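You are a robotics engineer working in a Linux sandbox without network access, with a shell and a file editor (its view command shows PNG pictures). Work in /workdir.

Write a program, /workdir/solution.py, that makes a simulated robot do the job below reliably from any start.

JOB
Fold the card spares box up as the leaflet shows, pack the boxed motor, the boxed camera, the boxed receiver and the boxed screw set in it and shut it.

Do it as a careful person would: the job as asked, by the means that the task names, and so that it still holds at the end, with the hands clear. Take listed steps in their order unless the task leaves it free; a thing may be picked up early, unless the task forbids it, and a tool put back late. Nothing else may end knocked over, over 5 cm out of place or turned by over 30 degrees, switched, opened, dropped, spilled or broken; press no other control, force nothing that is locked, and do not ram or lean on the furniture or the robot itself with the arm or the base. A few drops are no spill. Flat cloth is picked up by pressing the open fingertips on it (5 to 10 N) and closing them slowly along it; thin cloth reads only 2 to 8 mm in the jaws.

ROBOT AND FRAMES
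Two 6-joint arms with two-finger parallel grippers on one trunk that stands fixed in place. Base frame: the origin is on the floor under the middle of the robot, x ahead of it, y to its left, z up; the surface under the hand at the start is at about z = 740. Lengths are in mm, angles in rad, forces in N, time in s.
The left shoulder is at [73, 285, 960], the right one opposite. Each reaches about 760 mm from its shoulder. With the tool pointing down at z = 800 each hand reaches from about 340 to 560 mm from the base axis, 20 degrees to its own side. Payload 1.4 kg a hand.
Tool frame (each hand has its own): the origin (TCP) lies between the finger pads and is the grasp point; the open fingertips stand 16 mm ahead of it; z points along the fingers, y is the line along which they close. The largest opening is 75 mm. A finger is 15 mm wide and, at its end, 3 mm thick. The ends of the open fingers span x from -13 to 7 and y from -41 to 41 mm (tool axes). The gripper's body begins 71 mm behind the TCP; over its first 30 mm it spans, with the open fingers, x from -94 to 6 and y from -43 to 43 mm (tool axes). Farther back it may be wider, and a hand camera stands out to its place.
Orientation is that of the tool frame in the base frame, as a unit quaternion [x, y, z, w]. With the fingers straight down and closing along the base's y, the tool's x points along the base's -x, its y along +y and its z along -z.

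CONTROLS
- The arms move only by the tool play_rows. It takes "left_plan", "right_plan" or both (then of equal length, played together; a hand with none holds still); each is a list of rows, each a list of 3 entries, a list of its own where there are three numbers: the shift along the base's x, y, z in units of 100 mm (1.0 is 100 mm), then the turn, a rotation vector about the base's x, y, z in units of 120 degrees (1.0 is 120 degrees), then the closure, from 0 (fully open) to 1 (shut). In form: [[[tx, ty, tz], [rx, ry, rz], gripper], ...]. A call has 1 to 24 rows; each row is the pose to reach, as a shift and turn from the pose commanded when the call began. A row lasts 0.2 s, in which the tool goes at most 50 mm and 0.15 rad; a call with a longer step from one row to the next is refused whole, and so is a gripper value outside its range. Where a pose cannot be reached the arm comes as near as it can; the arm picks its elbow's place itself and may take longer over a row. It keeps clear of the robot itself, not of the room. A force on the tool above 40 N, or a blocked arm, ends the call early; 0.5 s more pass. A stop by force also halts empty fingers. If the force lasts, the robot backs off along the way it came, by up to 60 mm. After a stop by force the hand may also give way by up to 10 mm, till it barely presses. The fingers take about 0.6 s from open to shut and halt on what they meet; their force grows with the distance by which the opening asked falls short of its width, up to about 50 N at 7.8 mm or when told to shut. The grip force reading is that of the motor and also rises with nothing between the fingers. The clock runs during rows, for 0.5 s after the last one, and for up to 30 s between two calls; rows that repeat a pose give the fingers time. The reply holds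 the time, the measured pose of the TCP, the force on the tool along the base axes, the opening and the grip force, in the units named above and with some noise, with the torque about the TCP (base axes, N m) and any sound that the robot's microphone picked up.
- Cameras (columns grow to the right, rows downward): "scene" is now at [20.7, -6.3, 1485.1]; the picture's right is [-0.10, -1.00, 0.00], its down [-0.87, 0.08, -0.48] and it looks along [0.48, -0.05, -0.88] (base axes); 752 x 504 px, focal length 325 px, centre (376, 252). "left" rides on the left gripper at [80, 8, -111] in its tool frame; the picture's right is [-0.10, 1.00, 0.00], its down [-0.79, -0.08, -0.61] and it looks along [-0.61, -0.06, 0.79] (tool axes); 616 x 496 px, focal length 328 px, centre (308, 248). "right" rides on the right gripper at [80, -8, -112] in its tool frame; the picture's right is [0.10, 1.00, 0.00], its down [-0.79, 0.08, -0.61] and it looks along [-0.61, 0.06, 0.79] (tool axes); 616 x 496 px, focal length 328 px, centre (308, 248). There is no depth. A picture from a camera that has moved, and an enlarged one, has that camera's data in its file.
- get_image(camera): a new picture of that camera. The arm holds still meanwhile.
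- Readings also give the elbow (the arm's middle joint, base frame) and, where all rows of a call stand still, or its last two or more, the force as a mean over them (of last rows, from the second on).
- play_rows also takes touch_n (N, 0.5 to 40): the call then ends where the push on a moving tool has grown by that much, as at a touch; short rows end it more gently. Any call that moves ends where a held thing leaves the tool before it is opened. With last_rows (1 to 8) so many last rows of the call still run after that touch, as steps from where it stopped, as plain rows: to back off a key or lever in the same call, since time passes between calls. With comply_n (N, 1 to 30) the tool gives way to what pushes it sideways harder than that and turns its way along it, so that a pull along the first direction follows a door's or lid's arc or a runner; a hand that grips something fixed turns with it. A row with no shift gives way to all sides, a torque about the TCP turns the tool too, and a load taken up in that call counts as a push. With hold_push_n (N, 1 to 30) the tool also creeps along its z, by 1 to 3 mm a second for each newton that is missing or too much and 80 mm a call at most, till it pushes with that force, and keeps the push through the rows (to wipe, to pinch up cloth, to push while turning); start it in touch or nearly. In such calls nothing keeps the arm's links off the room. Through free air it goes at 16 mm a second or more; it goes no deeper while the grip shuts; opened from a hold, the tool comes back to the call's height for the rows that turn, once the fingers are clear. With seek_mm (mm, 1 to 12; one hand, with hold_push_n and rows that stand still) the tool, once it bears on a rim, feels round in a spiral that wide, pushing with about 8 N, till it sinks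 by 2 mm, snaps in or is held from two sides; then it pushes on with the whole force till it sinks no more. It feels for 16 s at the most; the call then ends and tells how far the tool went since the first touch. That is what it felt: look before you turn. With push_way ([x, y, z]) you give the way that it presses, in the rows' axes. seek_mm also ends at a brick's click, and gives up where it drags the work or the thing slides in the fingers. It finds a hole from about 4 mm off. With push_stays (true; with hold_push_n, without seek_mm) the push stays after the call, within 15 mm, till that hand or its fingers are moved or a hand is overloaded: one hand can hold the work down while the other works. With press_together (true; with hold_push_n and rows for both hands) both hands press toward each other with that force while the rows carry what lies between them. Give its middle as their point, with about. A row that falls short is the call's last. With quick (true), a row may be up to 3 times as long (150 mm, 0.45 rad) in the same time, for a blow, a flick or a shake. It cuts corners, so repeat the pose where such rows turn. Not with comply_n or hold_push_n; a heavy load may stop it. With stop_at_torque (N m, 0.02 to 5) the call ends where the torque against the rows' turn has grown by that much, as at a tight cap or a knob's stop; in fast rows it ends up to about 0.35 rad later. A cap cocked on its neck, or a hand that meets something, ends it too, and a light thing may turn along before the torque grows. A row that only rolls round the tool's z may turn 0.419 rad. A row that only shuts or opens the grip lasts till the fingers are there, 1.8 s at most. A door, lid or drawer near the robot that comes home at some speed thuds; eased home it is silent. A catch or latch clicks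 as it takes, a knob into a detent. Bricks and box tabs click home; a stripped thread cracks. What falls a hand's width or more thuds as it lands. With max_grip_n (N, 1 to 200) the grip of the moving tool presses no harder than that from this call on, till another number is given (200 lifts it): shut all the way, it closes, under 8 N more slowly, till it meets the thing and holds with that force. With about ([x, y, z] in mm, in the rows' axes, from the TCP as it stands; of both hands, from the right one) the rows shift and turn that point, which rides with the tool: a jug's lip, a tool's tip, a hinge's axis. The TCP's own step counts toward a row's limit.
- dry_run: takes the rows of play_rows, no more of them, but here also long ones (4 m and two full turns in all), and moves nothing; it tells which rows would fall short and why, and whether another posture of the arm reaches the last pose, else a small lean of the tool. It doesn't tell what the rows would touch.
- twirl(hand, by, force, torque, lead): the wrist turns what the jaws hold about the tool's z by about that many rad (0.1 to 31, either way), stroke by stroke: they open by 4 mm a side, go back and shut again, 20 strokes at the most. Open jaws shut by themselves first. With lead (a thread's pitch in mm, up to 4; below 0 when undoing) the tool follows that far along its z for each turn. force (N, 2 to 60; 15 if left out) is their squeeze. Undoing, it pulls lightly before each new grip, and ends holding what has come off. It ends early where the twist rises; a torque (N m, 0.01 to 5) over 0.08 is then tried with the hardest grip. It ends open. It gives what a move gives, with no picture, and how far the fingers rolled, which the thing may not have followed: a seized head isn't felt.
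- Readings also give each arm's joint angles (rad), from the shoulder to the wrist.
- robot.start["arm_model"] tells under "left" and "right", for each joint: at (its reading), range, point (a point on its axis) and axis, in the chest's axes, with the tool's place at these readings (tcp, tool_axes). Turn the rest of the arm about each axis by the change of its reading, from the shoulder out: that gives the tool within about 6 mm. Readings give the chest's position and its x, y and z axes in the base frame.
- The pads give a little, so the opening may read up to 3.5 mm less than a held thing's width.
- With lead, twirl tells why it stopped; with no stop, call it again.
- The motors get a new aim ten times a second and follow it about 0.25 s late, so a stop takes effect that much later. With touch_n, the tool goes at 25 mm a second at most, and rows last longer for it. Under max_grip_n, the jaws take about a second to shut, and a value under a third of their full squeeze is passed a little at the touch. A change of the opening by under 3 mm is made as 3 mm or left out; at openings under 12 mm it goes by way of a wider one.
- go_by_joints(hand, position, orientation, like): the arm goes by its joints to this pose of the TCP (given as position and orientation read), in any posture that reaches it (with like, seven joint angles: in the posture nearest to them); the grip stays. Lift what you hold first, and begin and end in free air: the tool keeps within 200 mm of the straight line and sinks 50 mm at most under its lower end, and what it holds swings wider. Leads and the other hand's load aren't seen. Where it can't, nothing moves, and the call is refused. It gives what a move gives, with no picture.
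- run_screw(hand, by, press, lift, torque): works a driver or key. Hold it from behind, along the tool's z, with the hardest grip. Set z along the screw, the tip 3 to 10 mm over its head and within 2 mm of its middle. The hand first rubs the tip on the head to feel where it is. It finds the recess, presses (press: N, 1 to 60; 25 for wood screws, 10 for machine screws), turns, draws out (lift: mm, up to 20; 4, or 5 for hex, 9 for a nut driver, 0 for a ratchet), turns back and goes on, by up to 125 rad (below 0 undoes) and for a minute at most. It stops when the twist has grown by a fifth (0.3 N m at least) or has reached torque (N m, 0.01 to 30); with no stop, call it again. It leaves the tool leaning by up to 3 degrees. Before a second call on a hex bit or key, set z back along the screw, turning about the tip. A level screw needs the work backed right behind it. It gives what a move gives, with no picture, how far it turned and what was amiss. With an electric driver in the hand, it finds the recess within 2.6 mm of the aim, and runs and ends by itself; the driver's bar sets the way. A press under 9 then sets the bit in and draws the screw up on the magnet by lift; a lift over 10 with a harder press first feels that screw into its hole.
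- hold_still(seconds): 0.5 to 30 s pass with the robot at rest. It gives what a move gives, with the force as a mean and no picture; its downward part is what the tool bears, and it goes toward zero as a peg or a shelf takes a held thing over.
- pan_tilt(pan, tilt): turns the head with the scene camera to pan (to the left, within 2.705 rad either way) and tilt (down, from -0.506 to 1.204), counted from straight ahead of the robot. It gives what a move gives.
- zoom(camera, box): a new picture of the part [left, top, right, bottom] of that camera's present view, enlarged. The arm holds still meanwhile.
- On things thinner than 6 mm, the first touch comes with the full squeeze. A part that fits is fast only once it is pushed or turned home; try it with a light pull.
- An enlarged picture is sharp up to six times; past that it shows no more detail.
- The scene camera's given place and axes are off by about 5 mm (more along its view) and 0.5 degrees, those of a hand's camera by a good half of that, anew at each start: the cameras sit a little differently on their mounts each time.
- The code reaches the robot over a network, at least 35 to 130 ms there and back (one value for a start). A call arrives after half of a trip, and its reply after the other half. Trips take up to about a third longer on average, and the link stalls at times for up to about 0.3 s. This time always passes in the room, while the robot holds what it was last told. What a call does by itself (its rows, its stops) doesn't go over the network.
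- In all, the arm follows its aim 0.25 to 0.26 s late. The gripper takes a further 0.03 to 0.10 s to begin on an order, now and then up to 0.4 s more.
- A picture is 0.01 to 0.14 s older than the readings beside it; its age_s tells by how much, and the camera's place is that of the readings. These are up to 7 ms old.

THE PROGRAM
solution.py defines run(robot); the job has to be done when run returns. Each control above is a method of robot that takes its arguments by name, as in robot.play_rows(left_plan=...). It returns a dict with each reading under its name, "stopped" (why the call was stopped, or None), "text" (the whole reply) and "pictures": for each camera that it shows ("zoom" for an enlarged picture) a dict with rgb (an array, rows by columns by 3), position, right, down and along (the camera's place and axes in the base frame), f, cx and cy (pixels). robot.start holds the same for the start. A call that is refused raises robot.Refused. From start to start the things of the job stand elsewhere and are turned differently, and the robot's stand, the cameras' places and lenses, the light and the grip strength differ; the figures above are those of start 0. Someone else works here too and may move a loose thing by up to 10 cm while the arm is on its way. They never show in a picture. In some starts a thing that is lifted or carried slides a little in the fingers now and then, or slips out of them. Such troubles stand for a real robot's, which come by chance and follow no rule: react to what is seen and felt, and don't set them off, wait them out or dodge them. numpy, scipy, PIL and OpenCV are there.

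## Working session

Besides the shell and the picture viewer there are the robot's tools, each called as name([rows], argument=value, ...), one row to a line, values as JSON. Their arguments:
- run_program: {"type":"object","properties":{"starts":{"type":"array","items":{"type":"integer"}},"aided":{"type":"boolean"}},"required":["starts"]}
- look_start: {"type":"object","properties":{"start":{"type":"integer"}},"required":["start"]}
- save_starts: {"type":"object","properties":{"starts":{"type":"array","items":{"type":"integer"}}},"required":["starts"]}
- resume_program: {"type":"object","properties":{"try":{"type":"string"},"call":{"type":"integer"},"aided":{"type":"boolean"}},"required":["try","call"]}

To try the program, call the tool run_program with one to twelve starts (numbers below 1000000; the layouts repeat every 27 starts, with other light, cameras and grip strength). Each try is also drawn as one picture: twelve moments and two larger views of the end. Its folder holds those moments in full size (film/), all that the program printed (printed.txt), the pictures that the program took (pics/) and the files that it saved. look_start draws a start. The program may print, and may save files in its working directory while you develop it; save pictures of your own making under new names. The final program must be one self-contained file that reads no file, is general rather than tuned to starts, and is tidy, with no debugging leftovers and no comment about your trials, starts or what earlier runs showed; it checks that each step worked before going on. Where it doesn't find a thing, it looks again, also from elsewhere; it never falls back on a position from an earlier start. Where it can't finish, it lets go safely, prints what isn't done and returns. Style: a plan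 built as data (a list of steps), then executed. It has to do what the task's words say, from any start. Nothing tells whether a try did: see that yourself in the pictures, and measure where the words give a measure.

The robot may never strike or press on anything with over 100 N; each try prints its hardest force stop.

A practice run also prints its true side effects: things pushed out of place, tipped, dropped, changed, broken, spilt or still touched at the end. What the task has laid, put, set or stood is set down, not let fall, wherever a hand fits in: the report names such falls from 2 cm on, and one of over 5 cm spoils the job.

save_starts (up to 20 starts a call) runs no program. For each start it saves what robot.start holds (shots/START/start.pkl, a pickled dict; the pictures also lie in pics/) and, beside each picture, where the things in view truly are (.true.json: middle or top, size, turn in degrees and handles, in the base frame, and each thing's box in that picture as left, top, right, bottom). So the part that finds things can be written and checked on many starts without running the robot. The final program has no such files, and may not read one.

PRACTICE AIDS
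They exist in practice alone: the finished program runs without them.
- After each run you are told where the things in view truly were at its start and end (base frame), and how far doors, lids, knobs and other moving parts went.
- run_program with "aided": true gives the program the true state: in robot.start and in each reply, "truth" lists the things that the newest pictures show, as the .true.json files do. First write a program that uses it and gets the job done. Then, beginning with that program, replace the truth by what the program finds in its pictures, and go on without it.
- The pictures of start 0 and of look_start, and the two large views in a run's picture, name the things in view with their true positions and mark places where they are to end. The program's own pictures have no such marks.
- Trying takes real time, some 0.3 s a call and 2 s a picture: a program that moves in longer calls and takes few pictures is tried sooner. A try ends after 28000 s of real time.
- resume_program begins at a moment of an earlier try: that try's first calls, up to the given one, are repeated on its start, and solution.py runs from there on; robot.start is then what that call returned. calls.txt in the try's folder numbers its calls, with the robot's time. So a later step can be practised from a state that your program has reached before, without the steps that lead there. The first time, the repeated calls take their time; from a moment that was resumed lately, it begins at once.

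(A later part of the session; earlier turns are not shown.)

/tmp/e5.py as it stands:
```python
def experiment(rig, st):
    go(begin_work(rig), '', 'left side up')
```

```bash
cd /workdir && cat src/55_lid.py
```

```text
def firm_ear(work, hand):
    """Hook a back ear forward and squeeze it against its side, so that it stays clear of the back wall."""
    rig, box, s = work.rig, work.box, SIDE[hand]
    spot = box.at(-35, -50 * s, CARD)
    holder = standing(rig.arm[OTHER[hand]], spot, box.R @ (-s * Y), 25)
    press_down(rig, {OTHER[hand]: contact(spot, holder, (0, 0, 0), 0.0)}, 17)
    lean = max(5.0, 1.25 * reaching_lean(rig.arm[hand], box.at(110, 96 * s, 0)))
    R = box.R @ ry(-rad(lean)) @ frame(-Z, -X)

    def jaws(u, opening):
        return box.at(u + 6 + 31 * np.tan(rad(lean)), 96.5 * s, 14), R, opening

    approach(rig, {hand: jaws(104, 58.0)})
    rig.move({hand: [jaws(42, 58.0)]}, 50, rest=1)
    rig.move({hand: [jaws(42, 13.0)]}, rest=5)
    work.see("ear")
    rig.move({hand: [jaws(42, 58.0), jaws(42, 58.0), jaws(85, 58.0)]}, 60)
    let_up(rig, HANDS, 60)
    work.box = box.folded(hand + " back ear", 88)


def handle(work, box, push=0.0):
    """The right hand's pose on the front wall.

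    work.grasp is its place along the wall, its lean and its height; work.slip how far it was seen to be off that.
    """
    along, lean, height = work.grasp
    box = box.moved(box.middle + box.R[:2, :2] @ work.slip[:2], box.heading + work.slip[2])
    return box.at(-73, along, height), box.placing("base")[0] @ rx(rad(lean)) @ frame(-Z, -Y), 0.0, -push * Z


def take_box(work, grasp):
    rig, work.grasp, work.slip = work.rig, grasp, np.zeros(3)
    pose = (*handle(work, work.box)[:2], 40.0)
    approach(rig, {"right": drawn_back(pose, 50)})
    rig.move({"right": [pose]}, 50)
    rig.move({"right": [(*pose[:2], 0.0)]}, rest=4)
    check_grip(rig, "right", "front wall", 5.0, 13.0)


def carry_box(work, place, pitch=0.0):
    path = way_to(work.box, *work.place(place))
    work.box = path[-1].pitched(pitch)
    work.rig.move({"right": [lifted(handle(work, box.pitched(2)), 3) for box in path] + [handle(work, work.box, 4)]}, 50, rest=2)


def leave_box(work, place=None):
    park(work.rig, ["left"])
    if place:
        carry_box(work, place)
    let_go(work, "right", 40.0, 30)


def bring_box(work, grasp, place, pitch=0.0):
    """Take the box by its front wall, carry it to a place and see that it has got there."""
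    work.grasp, work.slip = grasp, np.zeros(3)
    if slack(work.rig.arm["right"].joints(*handle(work, work.box)[:2])) < 0.05:
        take_box(work, (-12, 30, 17))
        leave_box(work, "middle")
        work.look()
    take_box(work, grasp)
    for _ in range(2):
        carry_box(work, place, pitch)
        meant = work.box
        work.look(held=True)
        work.slip += vec(*(meant.middle - work.box.middle) @ work.box.R[:2, :2], meant.heading - work.box.heading)
        if nearness(work.box, *work.place(place)) >= 0:
            break


def take_flap(work, panel, grip, slope, width=38.0):
    """Pinch a flap with the left hand; the closing jaws bend it up to slope."""
    rig, box = work.rig, work.box
    along, radius, skew, side = grip
    start, depth = box.folds[panel], width - radius
    _, out, _, normal = box.folded(panel, slope).crease(panel)
    R = box.folded(panel, slope).pinch(panel, *grip)[1]

    def jaws(angle, opening=None, back=0.0):
        edge = box.folded(panel, angle).pinch(panel, along, width + back, skew, side)[0]
        opening = depth * np.tan(rad(slope - angle)) + CARD if opening is None else opening
        return edge - depth * out + (opening - CARD) / 2 * normal, R, opening

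    approach(rig, {"left": jaws(start, 46.0, 32)}, max(SAFE_HEIGHT, jaws(start)[0][2] + 25))
    rig.move({"left": [jaws(start, 46.0, 2)]}, 40, rest=1)
    work.see("under " + panel)
    midway = jaws((start + slope) / 2)
    rig.move({"left": [(*midway[:2], 34.0)]}, 30, rest=1)
    rig.move({"left": [(*midway[:2], 0.0)]}, rest=5)
    check_grip(rig, "left", panel)
    work.box = box.folded(panel, slope)


def bend(work, panel, grip, *stages):
    """Lead the pinched flap through stages of (its own angle, the back wall's, the lid's); the right hand lays the box flat."""
    box = work.box
    knots = np.array([(box.folds[panel], box.folds["back wall"], box.folds["lid"], box.pitch), *[(*s, 0) for s in stages]], float)
    steps = np.concatenate([np.linspace(a, b, 2 + int(np.abs(b - a).max() / 8)) for a, b in zip(knots, knots[1:])])
    boxes = [box.folded(panel, a).folded("back wall", b).folded("lid", c).pitched(d) for a, b, c, d in steps]
    work.rig.move({"left": [(*b.pinch(panel, *grip), 0.0, b.crease("lid")[1] - 2 * Z * (b.folds["back wall"] < 6)) for b in boxes],
                   "right": [handle(work, b, 5) for b in boxes]}, 70, rest=2)
    work.box = boxes[-1]


def raise_lid(work, place, pitch, edge, then=None):
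    """With the box tipped, put a finger under the lid's left edge; level the box and push back wall and lid upright."""
    bring_box(work, (-42, 41, 17), place, max(0.0, pitch - work.box.folds["back wall"] / 3))
    rig, box = work.rig, work.box

    def pin(there, force, gap=0.0):
        slope = rad(there.pitch + there.folds["back wall"] + there.folds["lid"])
        R = box.R @ rz(rad(14)) @ rx(-rad(48)) @ frame(-Z, -Y)
        normal = there.crease("lid")[3]
        spot = (FINGER_EDGE, 6.5 * min(1, 2 * slope) * np.sign(R[:, 1] @ -box.R[:, 0]), -30)
        return contact(there.at(190, edge, -gap, "lid"), R, spot, 0.0, force * normal)

    def state(pitch, back, lid):
        return box.pitched(pitch).folded("back wall", back).folded("lid", lid)

    under = pin(box, 0, 14)
    approach(rig, {"left": (under[0] + 37 * box.R[:, 1], *under[1:3])}, under[0][2] + 60)
    rig.move({"left": [under]}, 40)
    work.see("under")
    back, lid = box.folds["back wall"], box.folds["lid"]
    stages = [(box, 0.3), (state(box.pitch / 2, back / 2 + 14, lid + 2), 2.9), (state(0, max(32, back + box.pitch), lid + 3), 2.6)]
    rig.move({"left": [pin(*stage) for stage in stages], "right": [handle(work, b, 5) for b, _ in stages]}, 30)
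    work.see("32")
    rig.move({"left": [pin(state(0, back, lid + 3), 2.3) for back in (45, 60, 75, 90)] + [pin(state(0, 90, 22), 3.5)]}, 60, rest=2)
    work.see("upright")
    rig.wait(5)
    rig.move({"left": [pin(state(0, back, 10), force) for back, force in ((80, 1), (65, 0.5), (48, 0), (35, 0))]}, 60)
    pose = rig.goal("left")
    rig.move({"left": [(pose[0] + 37 * box.R[:, 1], *pose[1:3])]}, 80)
    work.box = state(0, 43, lid + 1)
    leave_box(work, then)


def fold_flap(work, panel, grasp, grip, slope, end, times, stays, then=None):
    folds = work.box.folds
    bring_box(work, grasp, panel, 0.46 * max(0.0, 14 - folds["back wall"] - 0.6 * folds["lid"]))
    take_flap(work, panel, grip, slope)
    work.see("taken")
    bend(work, panel, grip, (80, 3, 1))
    for _ in range(times):
        bend(work, panel, grip, (100, 2, 0), (end, 2, 0))
        if times > 1:
            work.rig.wait(10)
    work.see("far")
    bend(work, panel, grip, (100, 3, 1), (stays, 8, 3))
    let_go(work, "left", 36.0, 24)
    leave_box(work, then)


def touching(box, panel, u, v, R, gap=0.0):
    """Where the shut fingertips are over (u, v) of a panel's outer face when some part of the fingers touches it."""
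    turn, _ = box.placing(panel)
    hull = np.array([(x, y * (3 + 0.12 * z + 0.0016 * z * z), -z) for z in range(0, 60, 3) for x in (6, -6 - 0.93 * z)
                     for y in (-1, 1)], float) @ R.T @ turn
    outline = np.array(PANELS[panel][3], np.float32)
    over = [cv2.pointPolygonTest(outline, (u + du, v + dv), False) >= 0 for du, dv, _ in hull]
    return box.at(u, v, -hull[over, 2].max() - gap, panel)


def lid_at(box, lid, tuck=None):
    return box.folded("back wall", 90).folded("lid", lid).folded("tuck", box.folds["tuck"] if tuck is None else tuck)


def lean_lid(work):
    """Hold the box by its front wall and push the back wall upright and the lid a third of the way over."""
    bring_box(work, (-60, 56, 37), "shutting")
    rig, box = work.rig, work.box

    def pin(back, lid, force=0.0, down=0.0, gap=0.0):
        there, total = box.folded("back wall", back).folded("lid", lid), back + lid
        R = box.R @ rz(rad(np.interp(total, (80, 112), (14, 0)))) @ rx(-rad(np.interp(total, (95, 148), (48, 33)))) @ frame(-Z, -Y)
        _, out, _, normal = there.crease("lid")
        return touching(there, "lid", 248, np.interp(total, (70, 105), (68, 45)), R, gap), R, 0.0, force * normal - down * out

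    back, lid = box.folds["back wall"], box.folds["lid"]
    behind = pin(back, lid, gap=12)
    approach(rig, {"left": (behind[0] + 50 * box.R[:, 1], *behind[1:3])}, behind[0][2] + 50)
    rig.move({"left": [behind]}, 50)
    rig.move({"left": [pin(back, lid, 0.2), pin(60, lid + 2, 0.7), pin(75, lid + 4, 1.2), pin(90, lid + 5, 1.7), pin(90, 20, 2.3, 0.5),
                       pin(90, 30, 2.1, 1.2)]}, 60, rest=1)
    work.finished.add("closing")
    work.see("120")
    let_go(work, "right", 24.0, 45)
    work.box = lid_at(box, 28)


def on_lid(box, lid, down, forward=0.0, gap=-3.0):
    """The left hand's open fingertips on the lid, one at its crease: the hand's slope sets the lid's."""
    there = lid_at(box, lid)
    R = there.placing("lid")[0] @ ry(np.pi) @ rx(-rad(30)) @ frame(-Z, Y)
    return contact(there.at(170.5, 4, -gap, "lid"), R, (FINGER_EDGE, 0, 0), FULL_OPENING, box.R @ vec(-forward, 0, -down))


def lower_lid(work):
    """The right hand draws the lid down with a fingertip on either side of its edge; then the left one holds it there."""
    rig, box = work.rig, work.box
    start = box.folds["back wall"] + box.folds["lid"] - 90

    def astride(lid, force=0.0, gap=0.0):
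        there = lid_at(box, lid)
        turn = box.R @ ry(-rad(np.interp(lid, (28, 66), (-2, 9))))
        point = there.at(np.interp(lid, (28, 55), (276, 270)), -34, 0, "tuck") + 11 * turn[:, 0] + gap * Z
        return contact(point, turn @ rx(rad(44)) @ frame(-Z, -Y), (FINGER_EDGE, 0, 0), 22.0, force * there.crease("tuck")[3])

    approach(rig, {"right": astride(start, 0, 22)[:3]}, astride(start, 0, 26)[0][2])
    work.see("above")
    rig.move({"right": [astride(start), astride(start + 5, 1.5)]}, 30, rest=1)
    work.see("astride")
    rig.move({"left": [lifted(drawn_back(rig.goal("left"), 25), 15)]}, 60)
    rig.move({"right": [astride(lid, 1.5) for lid in np.linspace(start + 5, 64, 5)]}, 40)
    work.see("alone")
    rig.travel({"left": lifted(on_lid(box, 85, 0), 85)})
    rig.move({"left": [on_lid(box, 68, 0, 0, 18)]}, 80)
    rig.move({"left": [on_lid(box, 68, force) for force in (0, 0, 1, 2.5, 4, 5, 6)]}, 30, rest=1)
    work.see("backed")
    rig.move({"right": [astride(64, 0, 16)]}, 40)
    work.box = lid_at(box, 69)
    work.see("held")


def tuck_in(work):
    """Sweep the tuck in with the flat of a finger, and shut the lid past it."""
    rig, box = work.rig, work.box

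    def paddle(u, w, lean, push):
        R = box.R @ ry(-rad(lean)) @ rx(rad(38)) @ frame(-Z, -Y)
        return box.at(u, 8, w), R, 0.0, box.R @ vec(push, 0, 0.35 * push)

    def reached():
        return box.R.T @ (rig.arm["right"].pose()[0] - box.at(0, 0, 0))

    height = 64.0
    rig.move({"right": [paddle(-100, 104, 0, 0), paddle(-106, 84, -4, 0), paddle(-104, height, -6, 0)]}, 50, rest=1)
    work.see("before")
    for _ in range(3):
        for u, lean, push in [(-92, -6, 0.5), (-84, -3, 2.5), (-79, 1, 3.5), (-73, 6, 4.5), (-62, 16, 6.5)]:
            height += np.clip(0.7 * (63 - reached()[2]), -2, 5)
            rig.move({"left": [on_lid(box, 68, 6 + 0.4 * push, 0.9 * push)], "right": [paddle(u, height, lean, push)]}, 20, rest=1)
            work.see("sweep")
        if reached()[0] > -71:
            break
        rig.move({"left": [on_lid(box, 67, 6)], "right": [paddle(-96, height, -6, 0)]}, 30, rest=1)
    else:
        raise Failed("the tuck did not go in behind the front wall")
    rig.move({"left": [on_lid(box, 76, 13, 6), on_lid(box, 83, 16, 5)],
              "right": [paddle(-65, height / 2 + 29, 18, 6), paddle(-70, 58, 20, 5)]}, 15, rest=2)
    work.see("in")
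    free = paddle(-82, 64, 20, 0)
    rig.move({"left": [on_lid(box, 83, 16, 1), on_lid(box, 83, 16)], "right": [free, drawn_back(free, 30)]}, 30)
    work.see("off")
    rig.move({"left": [on_lid(box, 89, 16)]}, 15, rest=2)
    work.see("home")
    rig.wait(15)
    let_up(rig, HANDS, 80)
    work.box = lid_at(box, 92, 85)


def press_home(work):
    """Press on the front wall over both tabs, which seats them fully."""
    rig, box = work.rig, work.box
    press_down(rig, {hand: (box.at(-73, 62 * s, 49), box.R @ rx(-s * rad(29)) @ frame(-Z, s * Y), 6.0) for hand, s in SIDE.items()}, 20)
    rig.wait(3)
    work.see("pressed")
    let_up(rig, HANDS, 60)


def shut_lid(work):
    lean_lid(work)
    work.look(held=True)
    work.mark("leant")
    lower_lid(work)
    work.mark("low")
    tuck_in(work)
```

```bash
cd /workdir && cat src/70_plan.py src/60_pack.py src/45_work.py
```

```text
# ---------------------------------------------------------------- the plan

def places(tray):
    """Where each part of the job is done: the box's middle and its heading."""
    ahead, near, side = tray.middle[0] + 50, tray.middle[0] - 92, tray.left_rim()

    def fixed(x, y, heading):
        return vec(x, y), rad(heading)

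    def turned(x, y, turn):
        """The heading counts from the left arm's line of reach."""
        return vec(x, y), np.arctan2(y - 300, x - 60) + rad(turn)

    return {
        "flat": fixed(np.clip(ahead, 360, 395), side + 168, -8),
        "one side up": turned(np.clip(ahead, 365, 395), max(side + 218, 135), 15),
        "folding": fixed(388, side + 150, -8),
        "first raise": fixed(max(near, 368), side + 137, -4),
        "tuck": turned(max(near, 325), side + 155, 85),
        "right wing": turned(max(near, 352), 248, -2),
        "left wing": turned(max(near, 350), max(side + 180, 135), 24),
        "second raise": fixed(max(near, 355), side + 145, -8),
        "packing": fixed(max(near, 340), side + 145, -15),
        "shutting": turned(max(near, 365), side + 160, 35),
        "middle": turned(max(near, 345), side + 240, 15),
    }


# A check tells by how much (mm or degrees) the work is better than a step has to leave it.

def finished(thing):
    return lambda work: 0 if thing in work.finished else -np.inf


def lies_at(place):
    return lambda work: nearness(work.box, *work.place(place))


def folded(panel, least):
    return lambda work: work.box.folds[panel] - least


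def upright(work):
    return min(work.box.folds[hand + " side"] for hand in HANDS) - 80


def packed(name):
    """A part that fell into the box is taken up again and set down, if the fingers can get at it."""
    def check(work):
        return min(room(work.box, work.parts[name]), 0 if name in work.finished else -1) if work.sight([name]) else -np.inf
    return check


def shut(work):
    return work.box.folds["back wall"] + work.box.folds["lid"] - 172


# A step whose check gives spare or more beforehand is left out.
Step = namedtuple("Step", "name action arguments check spare", defaults=(np.inf,))
TRIES, LEEWAY = 3, 6.0

PLAN = [
    Step("find the blank and the tray", survey, (), finished("survey")),
    Step("lay the blank straight", lay_blank, (), lies_at("flat"), 0),
    Step("fold the left side up", fold_side, ("left side", (20, 20, -28, -1), "one side up"), folded("left side", 72)),
    Step("fold the right side up", fold_side, ("right side", (0, 22, 33, 1), "folding"), folded("right side", 72)),
    Step("fold the left front ear in", fold_ear, ("left", "front"), folded("left front ear", 58)),
    Step("fold the right front ear in", fold_ear, ("right", "front"), folded("right front ear", 58)),
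    Step("fold the left back ear in", fold_ear, ("left", "back"), folded("left back ear", 58)),
    Step("fold the right back ear in", fold_ear, ("right", "back"), folded("right back ear", 58)),
    Step("set the box back in place", set_back, ("right side", (0, 22, 33, 1), "folding"), lies_at("folding"), 0),
    Step("raise the front wall", raise_front, (), folded("front wall", 35)),
    Step("set the sides upright", straighten_sides, (), upright),
    Step("roll the inner wall over", roll_front, (), finished("click")),
    Step("firm the left back ear", firm_ear, ("left",), folded("left back ear", 81), 7),
    Step("firm the right back ear", firm_ear, ("right",), folded("right back ear", 81), 7),
    Step("raise the back wall and lid", raise_lid, ("first raise", 18, 129.8), folded("back wall", 30)),
    Step("fold the tuck in", fold_flap, ("tuck", (-12, 30, 17), (58, 20, -40, -1), 25, 108, 1, 62, "middle"), folded("tuck", 45)),
    Step("fold the right wing in", fold_flap, ("right wing", (-58, 56, 36), (22, 20, 20, 1), 50, 150, 2, 88), folded("right wing", 81)),
    Step("fold the left wing in", fold_flap, ("left wing", (-40, 38, 17), (0, 20, -28, -1), 50, 150, 2, 88), folded("left wing", 81)),
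    Step("stand the lid up again", raise_lid, ("second raise", 13, 93.2, "packing"), folded("back wall", 30)),
    *[Step("pack the " + name, pack, (name,), packed(name)) for name in PARTS],
    Step("shut the lid", shut_lid, (), shut),
    Step("press the front wall home", press_home, (), shut),
]


def retreat(rig):
    """Open both hands where they are, draw them back and park them."""
    for _ in range(3):
        try:
            for hand in HANDS:
                pose = rig.goal(hand)
                if pose[0][2] < TABLE + 200:
                    if 1 < rig.arm[hand].width < 60 and rig.arm[hand].grip > 8:
                        pose = (*pose[:2], min(FULL_OPENING, rig.arm[hand].width + 22))
                    rig.move({hand: [pose[:3]] * 3 + [drawn_back(pose, 30), lifted(drawn_back(pose, 30), 60)]}, 60, max_grip_n=200)
            park(rig)
            return
        except Stopped:
            pass


def attempt(work, step):
    """Try a step once and look at the outcome; its check's result."""
    try:
        step.action(work, *step.arguments)
        park(work.rig)
    except (Failed, work.rig.robot.Refused) as trouble:
        print("%s: %s" % (step.name, trouble))
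        dbg("FAILED", step.name, trouble)
        retreat(work.rig)
    try:
        if work.box:
            work.look()
        return step.check(work)
    except Failed as trouble:
        print("%s: %s" % (step.name, trouble))
        return -np.inf


def execute(work, plan):
    """Do the steps in order, each again while its check fails; returns those that are not done."""
    for index, step in enumerate(plan):
        if step.spare < np.inf and step.check(work) >= step.spare:
            continue
        for _ in range(TRIES):
            work.mark(step.name + " %d" % _)
            result = attempt(work, step)
            if result >= 0:
                break
        if result < -LEEWAY:
            return plan[index:]
    return []


def run(robot):
    left = execute(Work(robot), PLAN)
    print("Not done: " + "; ".join(step.name for step in left) if left else "The box is folded, packed and shut.")


# ---------------------------------------------------------------- packing

# What the fingers have to keep clear of, as (u, v, length, width): the walls, and all behind the back ears.
WALLS = [(-73, 0, 8, 196), (0, 97, 150, 5), (0, -97, 150, 5), (170, 0, 200, 196)]


def jaws_on(work, part, opening, height=0.0):
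    """The right hand's pose on a part; close to the robot's body it leans away from that."""
    away = np.clip(0.45 * (228 - part.middle[0] + work.rig.arm["right"].error[9]), 0, 18)
    R = ry(rad(away)) @ rz(part.heading) @ rx(rad(28)) @ frame(-Z, -Y)
    return vec(*part.middle, PART_LEVEL + 10 + 0.2 * away + height), R, opening


def obstacles(work, name):
    walls = [Part(work.box.at(u, v, 0)[:2], work.box.heading, (length, width, 48)) for u, v, length, width in WALLS]
    return walls + [part for other, part in work.parts.items() if other != name]


def room(box, part):
    """How far a part lies within that stretch of the box's floor which the wings and the tuck leave free."""
    u, v, w = ((part.corners() - box.at(0, 0, 0)) @ box.R).T
    return min(u.min() + 55, 66 - u.max(), 80 - np.abs(v).max(), 46 - w.max())


def choose_grasp(work, name):
    """The part as the jaws should take it, and their opening."""
    arm, things = work.rig.arm["right"], obstacles(work, name)

    def merit(grasp):
        part, opening = grasp
        fingers = part.spots([side * (opening / 2 + out) for side in (-1, 1) for out in (0, 5)], np.linspace(-18, 12, 4))
        reach = min(slack(arm.joints(*jaws_on(work, part, 0, height)[:2])) for height in (0, 56))
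        return (min(4, *(thing.gap(fingers) for thing in things)) + 200 * min(reach - 0.05, 0)
                - 2 * part.heading ** 2 + 0.15 * (opening - 1.5 * part.size[0]))

    sides = [work.parts[name].turned(quarters) for quarters in (-1, 0, 1)]
    best = max(((part, min(FULL_OPENING, part.size[0] + spare)) for part in sides for spare in (24, 12)), key=merit)
    if merit(best) < -10:
        raise Failed("the fingers cannot get at the " + name)
    return best


def choose_place(work, name, size):
    """The part at its place in the box, or as near to that as the others leave room for it and the fingers."""
    box, things = work.box, obstacles(work, name)

    def placed(shift):
        return Part(box.at(*(PARTS[name].place + shift), 0)[:2], box.heading, size)

    def merit(shift):
        part = placed(shift)
        spots = part.spots(np.linspace(-1, 1, 5) * (size[0] / 2 + 11), np.linspace(-1, 1, 5) * size[1] / 2)
        return min(4, room(box, part) - 3, *(thing.gap(spots) for thing in things)) - 0.03 * norm(shift)

    return placed(max((vec(u, v) for u in range(-63, 64, 3) for v in range(-96, 97, 6)), key=merit))


def find_part(work, name):
    """Look for a part from the head, then from the right hand, over the tray and beside the box."""
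    rig = work.rig
    if work.sight([name, *(other for other in PARTS if other != name)]):
        return
    for spot in (work.tray.at(0, 0, 0), work.box.at(-20, -90, 0)):
        pose = viewpoint(rig.arm["right"], spot, 95, 0, 0)
        if pose:
            rig.travel({"right": pose})
            if work.sight([name], work.hand_view(spot[None], 170)):
                return
    raise Failed("the %s is not to be seen" % name)


def pack(work, name):
    """Carry a part low over the wall and set it down on the box's floor."""
    rig, box = work.rig, work.box
    for first in (True, False):
        find_part(work, name)
        part, opening = choose_grasp(work, name)
        approach(rig, {"right": jaws_on(work, part, opening, 40)}, TABLE + 90)
        if not first or work.still_there(name):
            break
        let_up(rig, ["right"], 60)
        park(rig, ["right"])
    rig.move({"right": [jaws_on(work, part, opening)]}, 40)
    rig.move({"right": [jaws_on(work, part, 0.0)]}, rest=7, max_grip_n=18)
    check_grip(rig, "right", name, 14, opening - 4)
    there = choose_place(work, name, part.size)
    way = [part, there]
    if room(box, part) < -25:
        way.insert(1, there._replace(middle=box.at(min((there.middle - box.middle) @ box.R[:2, 0], 10), -135, 0)[:2]))
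    rig.move({"right": [jaws_on(work, stage, 0.0, 56) for stage in way]}, 100, rest=1)
    rig.move({"right": [jaws_on(work, there, 0.0, -3)]}, 35, rest=1)
    check_grip(rig, "right", name, 14, opening - 4)
    opening = rig.arm["right"].width + 14
    rig.move({"right": [jaws_on(work, there, opening, -3)]}, rest=3, max_grip_n=200)
    work.parts[name] = there
    work.finished.add(name)
    rig.move({"right": [jaws_on(work, there, opening, 67)]}, 80)


# ---------------------------------------------------------------- keeping track

class Work:
    """What is known of the things of the job, and the looks that keep it up to date.

    box is what the last move should have left, seen what the last look found.
    """

    def __init__(self, robot):
        self.rig = Rig(robot)
        self.box = self.seen = self.tray = self.grasp = None
        self.slip, self.parts, self.finished = np.zeros(3), {}, set()

    def place(self, name):
        return places(self.tray)[name]

    def view(self, points, margin):
        """These points and so much around them in a new scene picture, without what the robot hides."""
        camera = self.rig.overview([points + vec(x, y, 0) for x in (-margin, margin) for y in (-margin, margin)])
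        return View(camera, points, margin, [PLATE, *(hull for arm in self.rig.arm.values() for hull in arm.hulls())])

    def hand_view(self, points, margin):
        return View(self.rig.look("right"), points, margin, self.rig.arm["right"].hulls()[:1])

    def look(self, held=False):
        """Find the box and its folds: where they are expected, else all around."""
        known = {**(LOCKED if "click" in self.finished else {}), **(EARS_IN if "closing" in self.finished else {})}
        fixed = list(known) + ([] if held else ["pitch"])
        guesses = [Box(box.middle, box.heading, {**box.folds, **known}, box.pitch * held) for box in (self.box, self.seen)]
        others = SPRUNG if "closing" in self.finished else []

        def near(guess):
            view = self.view(np.vstack([box_corners(box.moved(guess.middle, guess.heading))[0] for box in guesses]), 40)
            starts = [guess] + [Box(guess.middle, guess.heading, {**guess.folds, **folds}, guess.pitch) for folds in others]
            fits = [Fit(view, start, fixed).solve() for start in starts]
            return min(fits, key=lambda fit: fit.cost(fit.x, 2) - 40 * (fit is fits[0]))

        fit = near(guesses[0])
        for guess in guesses:
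            if fit.match() < 0.5:
                rough = Fit(self.view(box_corners(guess)[0], 140), guess, fixed)
                rough.shift(range(-45, 46, 5), 136, 8)
                fit = max(fit, near(rough.box()), key=Fit.match)
        self.match = fit.match()
        if fit.match() < 0.25:
            raise Failed("the box is not to be seen")
        self.box = self.seen = fit.box()

    def sight(self, names, view=None):
        """Look for parts on and about the tray and in the box; tells whether the first of them was seen."""
        around = [self.tray.at(u, v, 0) for u in (-120, 120) for v in (-120, 120)]
        colours = Colours(view or self.view(np.array(around + [self.box.at(u, 70, 0) for u in (-40, 40)]), 60))
        found = []
        for name in names:
            score, part = colours.part(PARTS[name], self.parts.get(name))
            self.score = score
            if score > (0.75 if view else 0.96):
                self.parts[name] = part
                found.append(name)
        return names[0] in found

    def still_there(self, name):
        """Whether the right hand's camera sees a part where it is thought to be."""
        last = self.parts[name]
        _, part = Colours(self.hand_view(last.corners(), 100)).part(PARTS[name], last)
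        return norm(part.middle - last.middle) < 12
```

```bash
cd /workdir && cat src/20_arm.py
```

```text
# ---------------------------------------------------------------- arms

HANDS = ("left", "right")
SIDE = {"left": 1.0, "right": -1.0}
OTHER = {"left": "right", "right": "left"}
JOINT_LOW = vec(-2.583, -1.536, 0.42, -1.536, 0.035, -2.059)
JOINT_HIGH = vec(3.019, 2.059, 3.054, 1.536, 3.107, 2.059)
TOOL_AT_ZERO = np.array([[0.0, 0, 1], [0, 1, 0], [-1, 0, 0]])
WRIST_TO_TCP = vec(44, 0, 166.3)
TCP_TO_TIP = vec(0, 0, 16)
FULL_OPENING = 75.0
JOINT_GIVE = 1e-3 / vec(80, 80, 80, 12, 12, 10)
MOST_GIVE = 122.0
WRIST_FLEX = vec(0, 0, 0, 0.11, 0.11, 0)
NO_PUSH = np.zeros(3)
BALL = np.array([unit(np.subtract(corner, 1)) for corner in np.ndindex(3, 3, 3)])


def chain(hand, q):
    """TCP position and orientation, and each joint's point and axis."""
    s = -SIDE[hand]
    base = vec(60, 300 * SIDE[hand], 960)
    R0 = rz(s * q[0])
    R1 = R0 @ ry(q[1])
    R2 = R1 @ ry(q[2] - np.pi / 2)
    R3 = R2 @ ry(q[3])
    R4 = R3 @ rz(-s * (q[4] - np.pi / 2))
    R = R4 @ rx(s * q[5]) @ TOOL_AT_ZERO
    shoulder = base + 20 * R0[:, 0]
    elbow = shoulder + 264 * R1[:, 2]
    forearm = elbow + R2 @ vec(245, 0, 60)
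    wrist = forearm + 74 * R3[:, 0]
    points = np.array([base, shoulder, elbow, forearm, wrist, wrist])
    axes = np.array([s * Z, R0[:, 1], R0[:, 1], R0[:, 1], -s * R3[:, 2], s * R4[:, 0]])
    return wrist + R @ WRIST_TO_TCP, R, points, axes


def inverse(hand, p, R):
    """Joint angles for a TCP pose; beyond reach the elbow comes out straight."""
    s = -SIDE[hand]
    w = p - R @ WRIST_TO_TCP - vec(60, 300 * SIDE[hand], 960)
    yaw = np.arctan2(w[1], w[0])
    M = rz(-yaw) @ R @ TOOL_AT_ZERO.T
    pitch, swing = np.arctan2(-M[2, 0], M[0, 0]), np.arcsin(np.clip(M[1, 0], -1, 1))
    M = rz(-swing) @ ry(-pitch) @ M
    out, up = np.hypot(w[0], w[1]) - 20 - 74 * np.cos(pitch), w[2] + 74 * np.sin(pitch)
    a, b, d = 264.0, np.hypot(245, 60), np.hypot(out, up)
    q1 = np.arctan2(out, up) - np.arccos(np.clip((a * a + d * d - b * b) / (2 * a * d), -1, 1))
    q2 = np.pi - np.arccos(np.clip((a * a + b * b - d * d) / (2 * a * b), -1, 1)) + np.arctan2(60, 245)
    return vec(s * yaw, q1, q2, pitch - q1 - q2 + np.pi / 2, np.pi / 2 - s * swing,
               s * np.arctan2(M[2, 1], M[1, 1]))


def slack(q):
    """How far the nearest joint is from its end, in rad."""
    return float(np.minimum(q - JOINT_LOW, JOINT_HIGH - q).min())


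class Arm:
    """One arm: where its fingertips truly are, and how its joints trail their aim.

    error holds joint offsets (6), base turn (3) and shift (3), camera turn (3)
    and shift (3), and the wrist's droop under its own weight.
    """

    ERROR_MEAN = np.r_[np.zeros(18), rad(0.55)]
    ERROR_SPREAD = np.r_[rad([0.2, 0.5, 0.6, 5, 3, 3]), rad([0.7, 0.7, 1.0]), 25, 15, 6,
                         rad([0.3] * 3), 2.5, 2.5, 3, rad(0.15)]

    def __init__(self, hand, start):
        self.hand = hand
        self.base = vec(60, 300 * SIDE[hand], 900)
        self.error = self.ERROR_MEAN.copy()
        self.read(start)
        p, R = chain(hand, self.q)[:2]
        self.aim = (p, R)
        self.goal, self.strained, self.push = self.q.copy(), self.q.copy(), NO_PUSH
        self.opening = float(start[hand + "_width"])
        self.way, self.astray = np.zeros(6), False
        self.band = rad([0.35, 1.6, 0.85, 0.9, 0.9, 0.9])
        self.bias = np.zeros(6)
        lens = Camera.of(start["pictures"][hand])
        self.mount = (R.T @ (lens.p - p), R.T @ lens.R)

    def read(self, reply):
        q = np.delete(np.array(reply[self.hand + "_joint angles"], float), 2)
        p, _, points, axes = chain(self.hand, q)
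        jacobian = np.cross(axes, p - points).T
        miss = np.array(reply[self.hand + "_position"]) - p
        self.q = q + jacobian.T @ np.linalg.solve(jacobian @ jacobian.T + 1e4 * np.eye(3), miss)
        self.width, self.grip = float(reply[self.hand + "_width"]), float(reply[self.hand + "_finger_force"])
        self.force = np.array(reply[self.hand + "_force"], float)

    def offsets(self, q, error):
        _, R, points, axes = chain(self.hand, q)
        hand_mass = points[4] + 59 * R[:, 2]
        link_mass = (points[3] + points[4]) / 2
        droop = np.zeros(6)
        droop[3] = np.cross(hand_mass - points[3] + 0.45 * (link_mass - points[3]), -Z) @ axes[3]
        droop[4] = np.cross(hand_mass - points[4], -Z) @ axes[4]
        return error[:6] + error[18] * 0.00981 * droop

    def pose(self, q=None, error=None):
        """True pose of the point midway between the fingertips."""
        q = self.q + WRIST_FLEX * (self.q - self.strained) if q is None else q
        error = self.error if error is None else error
        p, R = chain(self.hand, q + self.offsets(q, error))[:2]
        lean = expm(error[6:9])
        return self.base + lean @ (p + R @ TCP_TO_TIP - self.base) + error[9:12], lean @ R

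    def joints(self, tip, R):
        """Joint readings at which the fingertips truly have this pose."""
        lean = expm(self.error[6:9]).T
        p = self.base + lean @ (tip - R @ TCP_TO_TIP - self.error[9:12] - self.base)
        q = inverse(self.hand, p, lean @ R)
        return q - self.offsets(q, self.error)

    def lens(self, q=None, error=None):
        """True pose of the hand camera."""
        error = self.error if error is None else error
        tip, R = self.pose(q, error)
        return tip + R @ (self.mount[0] + error[15:18] - TCP_TO_TIP), R @ expm(error[12:15]) @ self.mount[1]

    def hulls(self):
        """Clouds of points whose hulls cover the hand and the links."""
        tip, R = self.pose()
        _, _, points, axes = chain(self.hand, self.q + self.offsets(self.q, self.error))
        points = self.base + (points - self.base) @ expm(self.error[6:9]).T + self.error[9:12]
        shoulder, elbow, forearm, wrist = points[1:5]
        jaws = [(x, y * min(46, self.width / 2 + 4 + 0.26 * z), -z) for z, flare in ((0, 7), (54, 58), (72, 95), (112, 95))
                for x in (-flare, 8) for y in (-1, 1)]
        bulge = 62 * unit(np.cross(forearm - elbow, axes[1]))
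        rods = [(tip + R @ vec(-44, 0, -100), wrist, 42), (tip + R @ vec(0, 0, -133), tip + R @ vec(85, 0, -131), 22),
                (wrist, wrist + 64 * SIDE[self.hand] * axes[4], 44), (wrist, forearm, 48), (forearm, elbow + bulge, 46),
                (elbow, shoulder, 58)]
        return [tip + np.array(jaws) @ R.T] + [np.r_[a + radius * BALL, b + radius * BALL] for a, b, radius in rods]

    def lead(self, q, push):
        """The aim that draws the joints to q against their friction, the fingertips pushing with that force."""
        self.goal, self.push = q, push
        p, R, points, axes = chain(self.hand, q)
        levers = np.cross(axes, p + R @ TCP_TO_TIP - points)
        give = JOINT_GIVE * (1 + WRIST_FLEX) * (levers @ push)
        q = q + give * MOST_GIVE / max(MOST_GIVE, norm(give @ levers))
        self.way = np.clip(self.way + (q - self.strained) / rad(0.12), -1, 1)
        self.strained = q
        aim = np.clip(q + self.way * self.band + self.bias, JOINT_LOW - 0.05 * np.eye(6)[2] + 0.02, JOINT_HIGH - 0.02)
        return chain(self.hand, aim)[:2]

    def row(self, p, R, opening):
        """The row that takes the aim to this pose."""
        return [((p - self.aim[0]) / 100).tolist(), (logm(R @ self.aim[1].T) / rad(120)).tolist(),
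                float(np.clip(1 - opening / FULL_OPENING, 0, 1))]

    def halt(self):
        """A call was stopped, and the robot has taken the measured pose for its aim."""
        self.aim, self.way, self.push = chain(self.hand, self.q)[:2], np.zeros(6), NO_PUSH
        self.goal = self.strained = self.q.copy()
        self.astray = True

    def learn(self):
        """After a move through free air, adapt to what each joint fell short by."""
        short = np.clip(self.goal - self.q, -rad(1), rad(1)) * (np.abs(self.way) > 0.99)
        self.band = np.clip(self.band + 0.2 * short * self.way, rad(0.1), rad(2.5))
        self.bias += 0.15 * short


class Rig:
    """Both arms and the cameras, in true coordinates."""

    def __init__(self, robot):
        self.robot = robot
        self.arm = {hand: Arm(hand, robot.start) for hand in HANDS}
        self.scene = Camera.of(robot.start["pictures"]["scene"])
        self.heard = []

    def note(self, reply):
        for arm in self.arm.values():
            arm.read(reply)
        self.heard += re.findall(r"\w+", reply.get("heard") or "")
        return reply

    def send(self, rows, **options):
        """Play rows of (joint angles, opening, push) for one or both hands."""
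        aims = {hand: [(*self.arm[hand].lead(q, push), opening, push) for q, opening, push in rows[hand]]
                for hand in rows}
        last = {hand: (*self.arm[hand].aim, self.arm[hand].opening, NO_PUSH) for hand in rows}
        aims = subdivide(last, aims, 49.0, 0.148)
        played, total, misses = 0, len(next(iter(aims.values()))), 0
        while played < total:
            count = min(24, total - played)
            plans = {hand + "_plan": [self.arm[hand].row(*aim[:3]) for aim in aims[hand][played:played + count]]
                     for hand in rows}
            reply = self.note(self.robot.play_rows(**plans, **options))
            short = re.search(r"(\w+) hand out of reach.*?row (\d+)", reply["text"])
            played += int(short.group(2)) if short else count
            for hand in rows:
                *self.arm[hand].aim, self.arm[hand].opening = aims[hand][played - 1][:3]
            if short:
                self.arm[short.group(1)].astray, misses = True, misses + 1
            if reply["stopped"] or misses > 8:
                for arm in self.arm.values():
                    arm.halt()
                raise Stopped(reply["stopped"] or "a pose was out of reach")

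    def wait(self, seconds):
        self.note(self.robot.hold_still(seconds=seconds))

    def recover_aim(self, hand):
        """Rows count from the robot's aim; where that is in doubt, set it outright."""
        arm = self.arm[hand]
        try:
            self.note(self.robot.go_by_joints(hand=hand, position=arm.aim[0].tolist(), like=np.insert(arm.q, 2, 0).tolist(),
                                              orientation=Rotation.from_matrix(arm.aim[1]).as_quat().tolist()))
            arm.astray = False
        except self.robot.Refused:
            pass

    def goal(self, hand):
        arm = self.arm[hand]
        return (*arm.pose(arm.goal), arm.opening, arm.push)

    def move(self, paths, speed=150.0, rest=0, **options):
        """Lead the fingertips through (point, orientation, opening, push); None keeps the value before."""
        dense = subdivide({hand: self.goal(hand) for hand in paths}, paths, speed * 0.2, min(0.11, speed / 500))
        rows = {hand: [(self.arm[hand].joints(p, R), *more) for p, R, *more in dense[hand]] for hand in paths}
        self.send({hand: r + r[-1:] * rest for hand, r in rows.items()}, **options)

    def travel(self, goals, speed=200.0):
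        """Go straight to poses in free air, turning each wrist the way its joints allow."""
        paths = {}
        for hand, (p, R, opening, *_) in goals.items():
            arm = self.arm[hand]
            p0, q0, q1 = self.goal(hand)[0], arm.goal, arm.joints(p, R)
            paths[hand] = [(p0 + t * (p - p0), arm.pose(q0 + t * (q1 - q0))[1], opening)
                           for t in (0.2, 0.4, 0.6, 0.8, 0.94, 0.985, 1)]
        self.move(paths, speed)
        for hand, (p, *_) in goals.items():
            if not self.arm[hand].astray:
                self.arm[hand].learn()
            elif p[2] > TABLE + 150:
                self.recover_aim(hand)

    def make_up(self, hand, most):
        """The push that should take the fingertips the rest of the way to their goal; at most so much more."""
        arm = self.arm[hand]
        p, R, points, axes = chain(hand, arm.goal)
        levers = np.cross(axes, p + R @ TCP_TO_TIP - points)
        more = 0.7 * np.linalg.solve(levers.T @ (JOINT_GIVE[:, None] * levers), self.goal(hand)[0] - arm.pose()[0])
        return arm.push + more * min(1.0, most / max(norm(more), 1e-9))

    def look(self, hand):
        """A picture of a hand camera, with that camera's true pose."""
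        picture = self.robot.get_image(camera=hand)["pictures"][hand]
        return Camera.of(picture).placed(*self.arm[hand].lens())

    def turn_head(self, pan):
        self.note(self.robot.pan_tilt(pan=pan, tilt=1.08))
        self.scene = Camera.of(self.robot.get_image(camera="scene")["pictures"]["scene"])

    def overview(self, points):
        """An enlarged picture of the scene camera that holds these points."""
        height, width = self.scene.rgb.shape[:2]
        pixels = self.scene.project(np.reshape(points, (-1, 3)))
        size = vec(width, height)
        half = size * min(0.5, max(np.max(np.ptp(pixels, axis=0) / size) / 2, 1 / 12))
        middle = np.clip((pixels.min(0) + pixels.max(0)) / 2, half, size - half)
        box = [int(round(v)) for v in np.r_[middle - half, middle + half]]
        picture = self.robot.zoom(camera="scene", box=box)["pictures"]["zoom"]
        return Camera.of(picture).placed(self.scene.p, self.scene.R)


def subdivide(start, paths, shift, turn):
    """Fill in equally long lists of poses so that no step exceeds shift and turn."""
    dense = {hand: [] for hand in paths}
    for poses in zip(*paths.values()):
        end = {hand: tuple(old if new is None else new for new, old in zip((*pose, NO_PUSH), start[hand]))
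               for hand, pose in zip(paths, poses)}
        steps = {hand: (end[hand][0] - start[hand][0], logm(end[hand][1] @ start[hand][1].T),
                        end[hand][3] - start[hand][3]) for hand in paths}
        count = max(1, *(int(np.ceil(max(norm(d) / shift, norm(w) / turn, norm(f) / shift)))
                         for d, w, f in steps.values()))
        for hand, (d, w, f) in steps.items():
            p, R, opening, push = start[hand]
            dense[hand] += [(p + t * d, expm(t * w) @ R, opening + t * (end[hand][2] - opening), push + t * f)
                            for t in np.arange(1, count + 1) / count]
        start = end
    return dense
```

```bash
cd /workdir && cat dev/x.py dev/p.py dev/e3.py dev/e5.py dev/e6.py dev/go dev/oo; ls runs keep keep/068
```

```text
SMOKE = False; SEE = False
def truth_pose(T, n):
    b = T['card spares box']; hd = rad(b['yaw'] + 90)
    for k in ('front wall', 'back wall'):
        if k in T and T[k]['n'] == n:
            a = T[k]['axis']; h = np.arctan2(a[1], a[0]) + np.pi / 2; h += np.pi * np.round((hd - h) / np.pi); hd = (hd + 2 * h) / 3; break
    return vec(*b['centre'][:2]), hd
def tname(k): return k.replace('lid wing', 'wing').replace('lid flap', 'tuck').replace('lid tuck', 'tuck')
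ABBR = {k: {'inner wall': 'in', 'wall top': 'top', 'front wall': 'F', 'back wall': 'B', 'left side': 'L', 'right side': 'R', 'lid': 'lid', 'tuck': 'tk'}.get(k) or ''.join(w[0] for w in k.split()) for k in FLAPS}
class Dev(Work):
    """logs the estimate against the truth"""
    def __init__(s, rig, st):
        s.rig = rig; s.box = s.seen = s.tray = s.grasp = s.off = None; s.slip, s.parts, s.finished = np.zeros(3), {}, set()
        s.turn = 0.; s.pivot = vec(364, 94); s.step = ''
        if st:
            s.box = s.seen = Box(st['middle'], st['angle'], {k: st['folds'][k] for k in FLAPS}, st.get('pitch', 0.))
            for k in ('grasp', 'turn', 'pivot', 'off', 'slip', 'finished'):
                if k in st: setattr(s, k, st[k])
            if 'finished' not in st and s.box.folds['wall top'] > 65: s.finished.add('click')
            s.parts = {k: Part(*v) for k, v in st.get('parts', {}).items()}
            s.tray = Tray(st['tray'], st['tray_heading'])
    def mine(s, p): return s.pivot + s.off + rz(s.turn)[:2, :2] @ (vec(*p[:2]) - s.pivot)
    def mark(s, tag):
        s.step = tag
        if s.box and s.tray: mark(s.rig, tag, middle=s.box.middle, angle=s.box.heading, folds=s.box.folds, pitch=s.box.pitch, off=s.off, grasp=s.grasp, turn=s.turn, pivot=s.pivot, tray=s.tray.middle, tray_heading=s.tray.heading, slip=s.slip, finished=s.finished, parts={k: tuple(v) for k, v in s.parts.items()})
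    def loc(s, h):
        p, R = s.rig.arm[h].pose(); b = s.box; z = b.R.T @ R[:, 2]
        return '%s %s l%.0f,%.0f o%.1f F%s' % (h[0].upper(), np.round(b.R.T @ (p - b.at(0, 0, 0))).astype(int), deg(np.arctan2(-z[0], -z[2])), deg(np.arctan2(-z[1], -z[2])), s.rig.arm[h].width, np.round(b.R.T @ s.rig.arm[h].force).astype(int))
    def note(s, tag): SPY.expected = s.box; SPY.tag = tag; SPY.step = s.step
    def see(s, tag=''):
        if SMOKE: return
        hands = ' '.join(s.loc(h) for h in HANDS if s.rig.arm[h].pose()[0][2] < 960)
        if SEE is True or SEE and any(k in s.step for k in SEE):
            s.note(tag); s.rig.overview([box_corners(s.box)[0] + d for d in (vec(30, 30, 0), vec(-30, -30, 0))]); SPY.show('  ' + tag); _OUT[-1] += ' | ' + hands
        else: dbg('    .', SPY.n, tag, hands)
    def still_there(s, name):
        if SMOKE: return True
        s.note('peek ' + name); ok = Work.still_there(s, name)
        if not ok: dbg('   MOVED?', name, 'true shift', s.mine(SPY.T[name]['centre']) - s.parts[name].middle if s.off is not None else '')
        return ok
    def look(s, held=False):
        if SMOKE: s.seen = s.box; return
        if s.off is None and 'card spares box' in SPY.T:
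            s.pivot, hd = truth_pose(SPY.T, SPY.T['card spares box']['n']); s.off = s.box.middle - s.pivot; s.turn = s.box.heading - hd; t = SPY.T['order tray']
            dbg('blank', s.box.middle, float(deg(s.box.heading)), 'off', s.off, float(deg(s.turn)), 'tray', s.tray.middle, s.tray.middle - s.mine(t['centre']))
        s.note('held' if held else 'look'); n0 = len(SPY.cams); s.match = 0.
        try: Work.look(s, held)
        finally:
            T = SPY.T; b = s.box; true = None; line = ''
            if s.off is not None:
                t = T['card spares box']; m, hd = truth_pose(T, SPY.n); hd += s.turn
                fresh = {tname(k): t['now'] for k, t in T.items() if 'now' in t and t['n'] == SPY.n}
                pitch = deg(np.arcsin(np.clip((t['centre'][2] - 741.3) / 78, -1, 1))); pitch = max(pitch, 0) if t['tilt'] > 1 and held else 0
                true = Box(s.mine(m) + 78 * (1 - np.cos(rad(pitch))) * vec(np.cos(hd), np.sin(hd)), hd, {**b.folds, **fresh}, pitch)
                SPY.cams[n0]['truth'] = (true.middle, true.heading, true.folds, true.pitch, set(fresh))
                e = b.numbers() - true.numbers(); line = 'err %.0f,%.0f,%.1f ' % tuple(e[:3]) + ('p%.0f/%.0f ' % (b.pitch, true.pitch)) * held
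            dbg(SPY.n, 'HELD' if held else 'LOOK', '%d,%d,%d' % tuple(b.numbers()[:3]), 'm%.2f' % s.match + '*' * (len(SPY.cams) - n0 - 1), line +
                ' '.join('%s=%.0f' % (ABBR[k], (true or b).folds[k]) + ('(%.0f!)' % b.folds[k] if true and abs(true.folds[k] - b.folds[k]) > (12 if k in FRONT[1:] else 5) else '') for k in FLAPS))
    def sight(s, names, view=None):
        if SMOKE:
            for k in names:
                t = SMOKE.T[k]; l, w, h = PARTS[k].size
                if k not in s.finished: s.parts[k] = Part(vec(*t['centre'][:2]), rad(t['yaw'] + 90), (w, l, h))
            return True
        s.note('sight'); ok = Work.sight(s, names, view); k = names[0]; line = ''
        if ok:
            p = s.parts[k]; line = 'uv %s hd %.0f size %s' % ((p.middle - s.box.middle) @ s.box.R[:2, :2], deg(p.heading - s.box.heading), p.size)
            if s.off is not None and k in SPY.T: t = SPY.T[k]; line += ' err %s %.0f z %d tilt %d' % (p.middle - s.mine(t['centre']), (deg(p.heading - s.turn) - t['yaw'] + 45) % 90 - 45, t['centre'][2], t['tilt'])
        dbg('   sight', k, ok, '%.2f' % s.score * (len(names) == 1), line)
        return ok
def part(first='', last=None):
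    names = [s.name for s in PLAN]; a = [i for i, n in enumerate(names) if first in n][0]; b = [i for i, n in enumerate(names) if last in n][0] if last else 99
    return PLAN[a:b + 1]
def go(w, first='', last=None, tries=3):
    global TRIES; TRIES = tries; plan = part(first, last)
    if SMOKE: plan = [s._replace(check=lambda w: 0, spare=np.inf) for s in plan]
    left = execute(w, plan); dbg('LEFT', [s.name for s in left[:1]]); w.mark('end'); return not left
SEE = ['shut']
def experiment(rig, st):
    w = Dev(rig, st)
    if go(w, '', 'boxed camera') and go(w, 'shut', 'shut', 1): go(w, 'press')
SEE = True
def experiment(rig, st):
    w = Dev(rig, st); name = TAG[:-2]
    if TAG == 'low': tuck_in(w); park(rig); w.look()
    else: go(w, name, name, 1)
def experiment(rig, st):
    import os
    w = Dev(rig, st); go(w, 'find', 'find'); w.box = Box(*w.place(os.environ.get('P', 'packing')), {**w.box.folds, **LOCKED, 'back wall': 43, 'tuck': 56, 'left wing': 88, 'right wing': 88, 'left back ear': 90, 'right back ear': 90})
    go(w, os.environ['A'], os.environ['B'])
#!/bin/bash
# go EXP [RUN TAG]...: build with helpers and smoke test (LAY="0 2 10" for layouts)
cd /workdir; cat dev/x.py dev/p.py $1 > /tmp/e.py; shift; dev/b.sh /tmp/e.py "$@" && python3 dev/smoke.py $LAY
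#!/bin/bash
# oo RUN [from-pattern] : compact out.txt
cd /workdir; d=runs/$1; [ -d $d ] || d=$(ls -d runs/$1* | tail -1)
sed -n "/${2:-.}/,\$p" $d/out.txt | grep -v "^    [.] ${ALL:+XX}" | sed 's/^MARK/M/; s/| box/|/; s/ call [0-9]*$//; s/approached as far as the arm can: //' | python3 -c "
import sys,re
last={}
for l in sys.stdin:
    l=l.rstrip()
    def f(m):
        k,v=m.group(1),float(m.group(2)); o=last.get(k)
        if o is not None and abs(o-v)<2.5: return ''
        last[k]=v; return m.group(0)
    print(re.sub(r' +',' ',re.sub(r'\b([A-Za-z]+)=(-?[\d.]+)(?![\d(]) ?',f,l))[:${3:-200}])"
keep:
044_start1
048_start1
054
055
056
057
058
060
062
064
065
066
067
068
50_fold_052.py
src_048
src_056
src_061
src_066
src_068
x059_start27

keep/068:
068_start13
068_start15
068_start16
068_start17
068_start19
068_start20
068_start21
068_start22
068_start24
068_start6

runs:
003_start0
004_start0
005_start1
005_start14
005_start25
006_start1
007_start1
008_start1
009_start1
010_start1
011_start1
012_start1
013_start1
014_start1
015_start1
016_start1
017_start1
018_start1
019_start1
020_start1
021_start1
022_start1
023_start1
024_start1
025_start1
026_start1
027_start1
028_start1
029_start1
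030_start1
031_start1
032_start1
033_start1
034_start1
035_start1
036_start1
037_start1
038_start1
039_start1
040_start1
041_start1
042_start1
043_start1
044_start1
045_start1
046_start1
047_start1
048_start1
049_start1
050_start1
051_start1
052_start1
053_start1
054_start0
054_start10
054_start2
054_start20
054_start21
054_start23
055_start0
055_start10
055_start2
055_start20
055_start21
055_start23
056_start10
057_start27
057_start29
057_start35
057_start36
057_start45
057_start47
057_start48
057_start50
058_start14
058_start27
058_start29
058_start35
058_start36
058_start7
059_start27
060_start36
061_start27
062_start1
062_start11
062_start12
062_start3
062_start34
062_start4
062_start5
062_start9
063_start5
064_start5
065_start5
066_start5
067_start5
068_start13
068_start15
068_start16
068_start17
068_start19
068_start20
068_start21
068_start22
068_start24
068_start6
```

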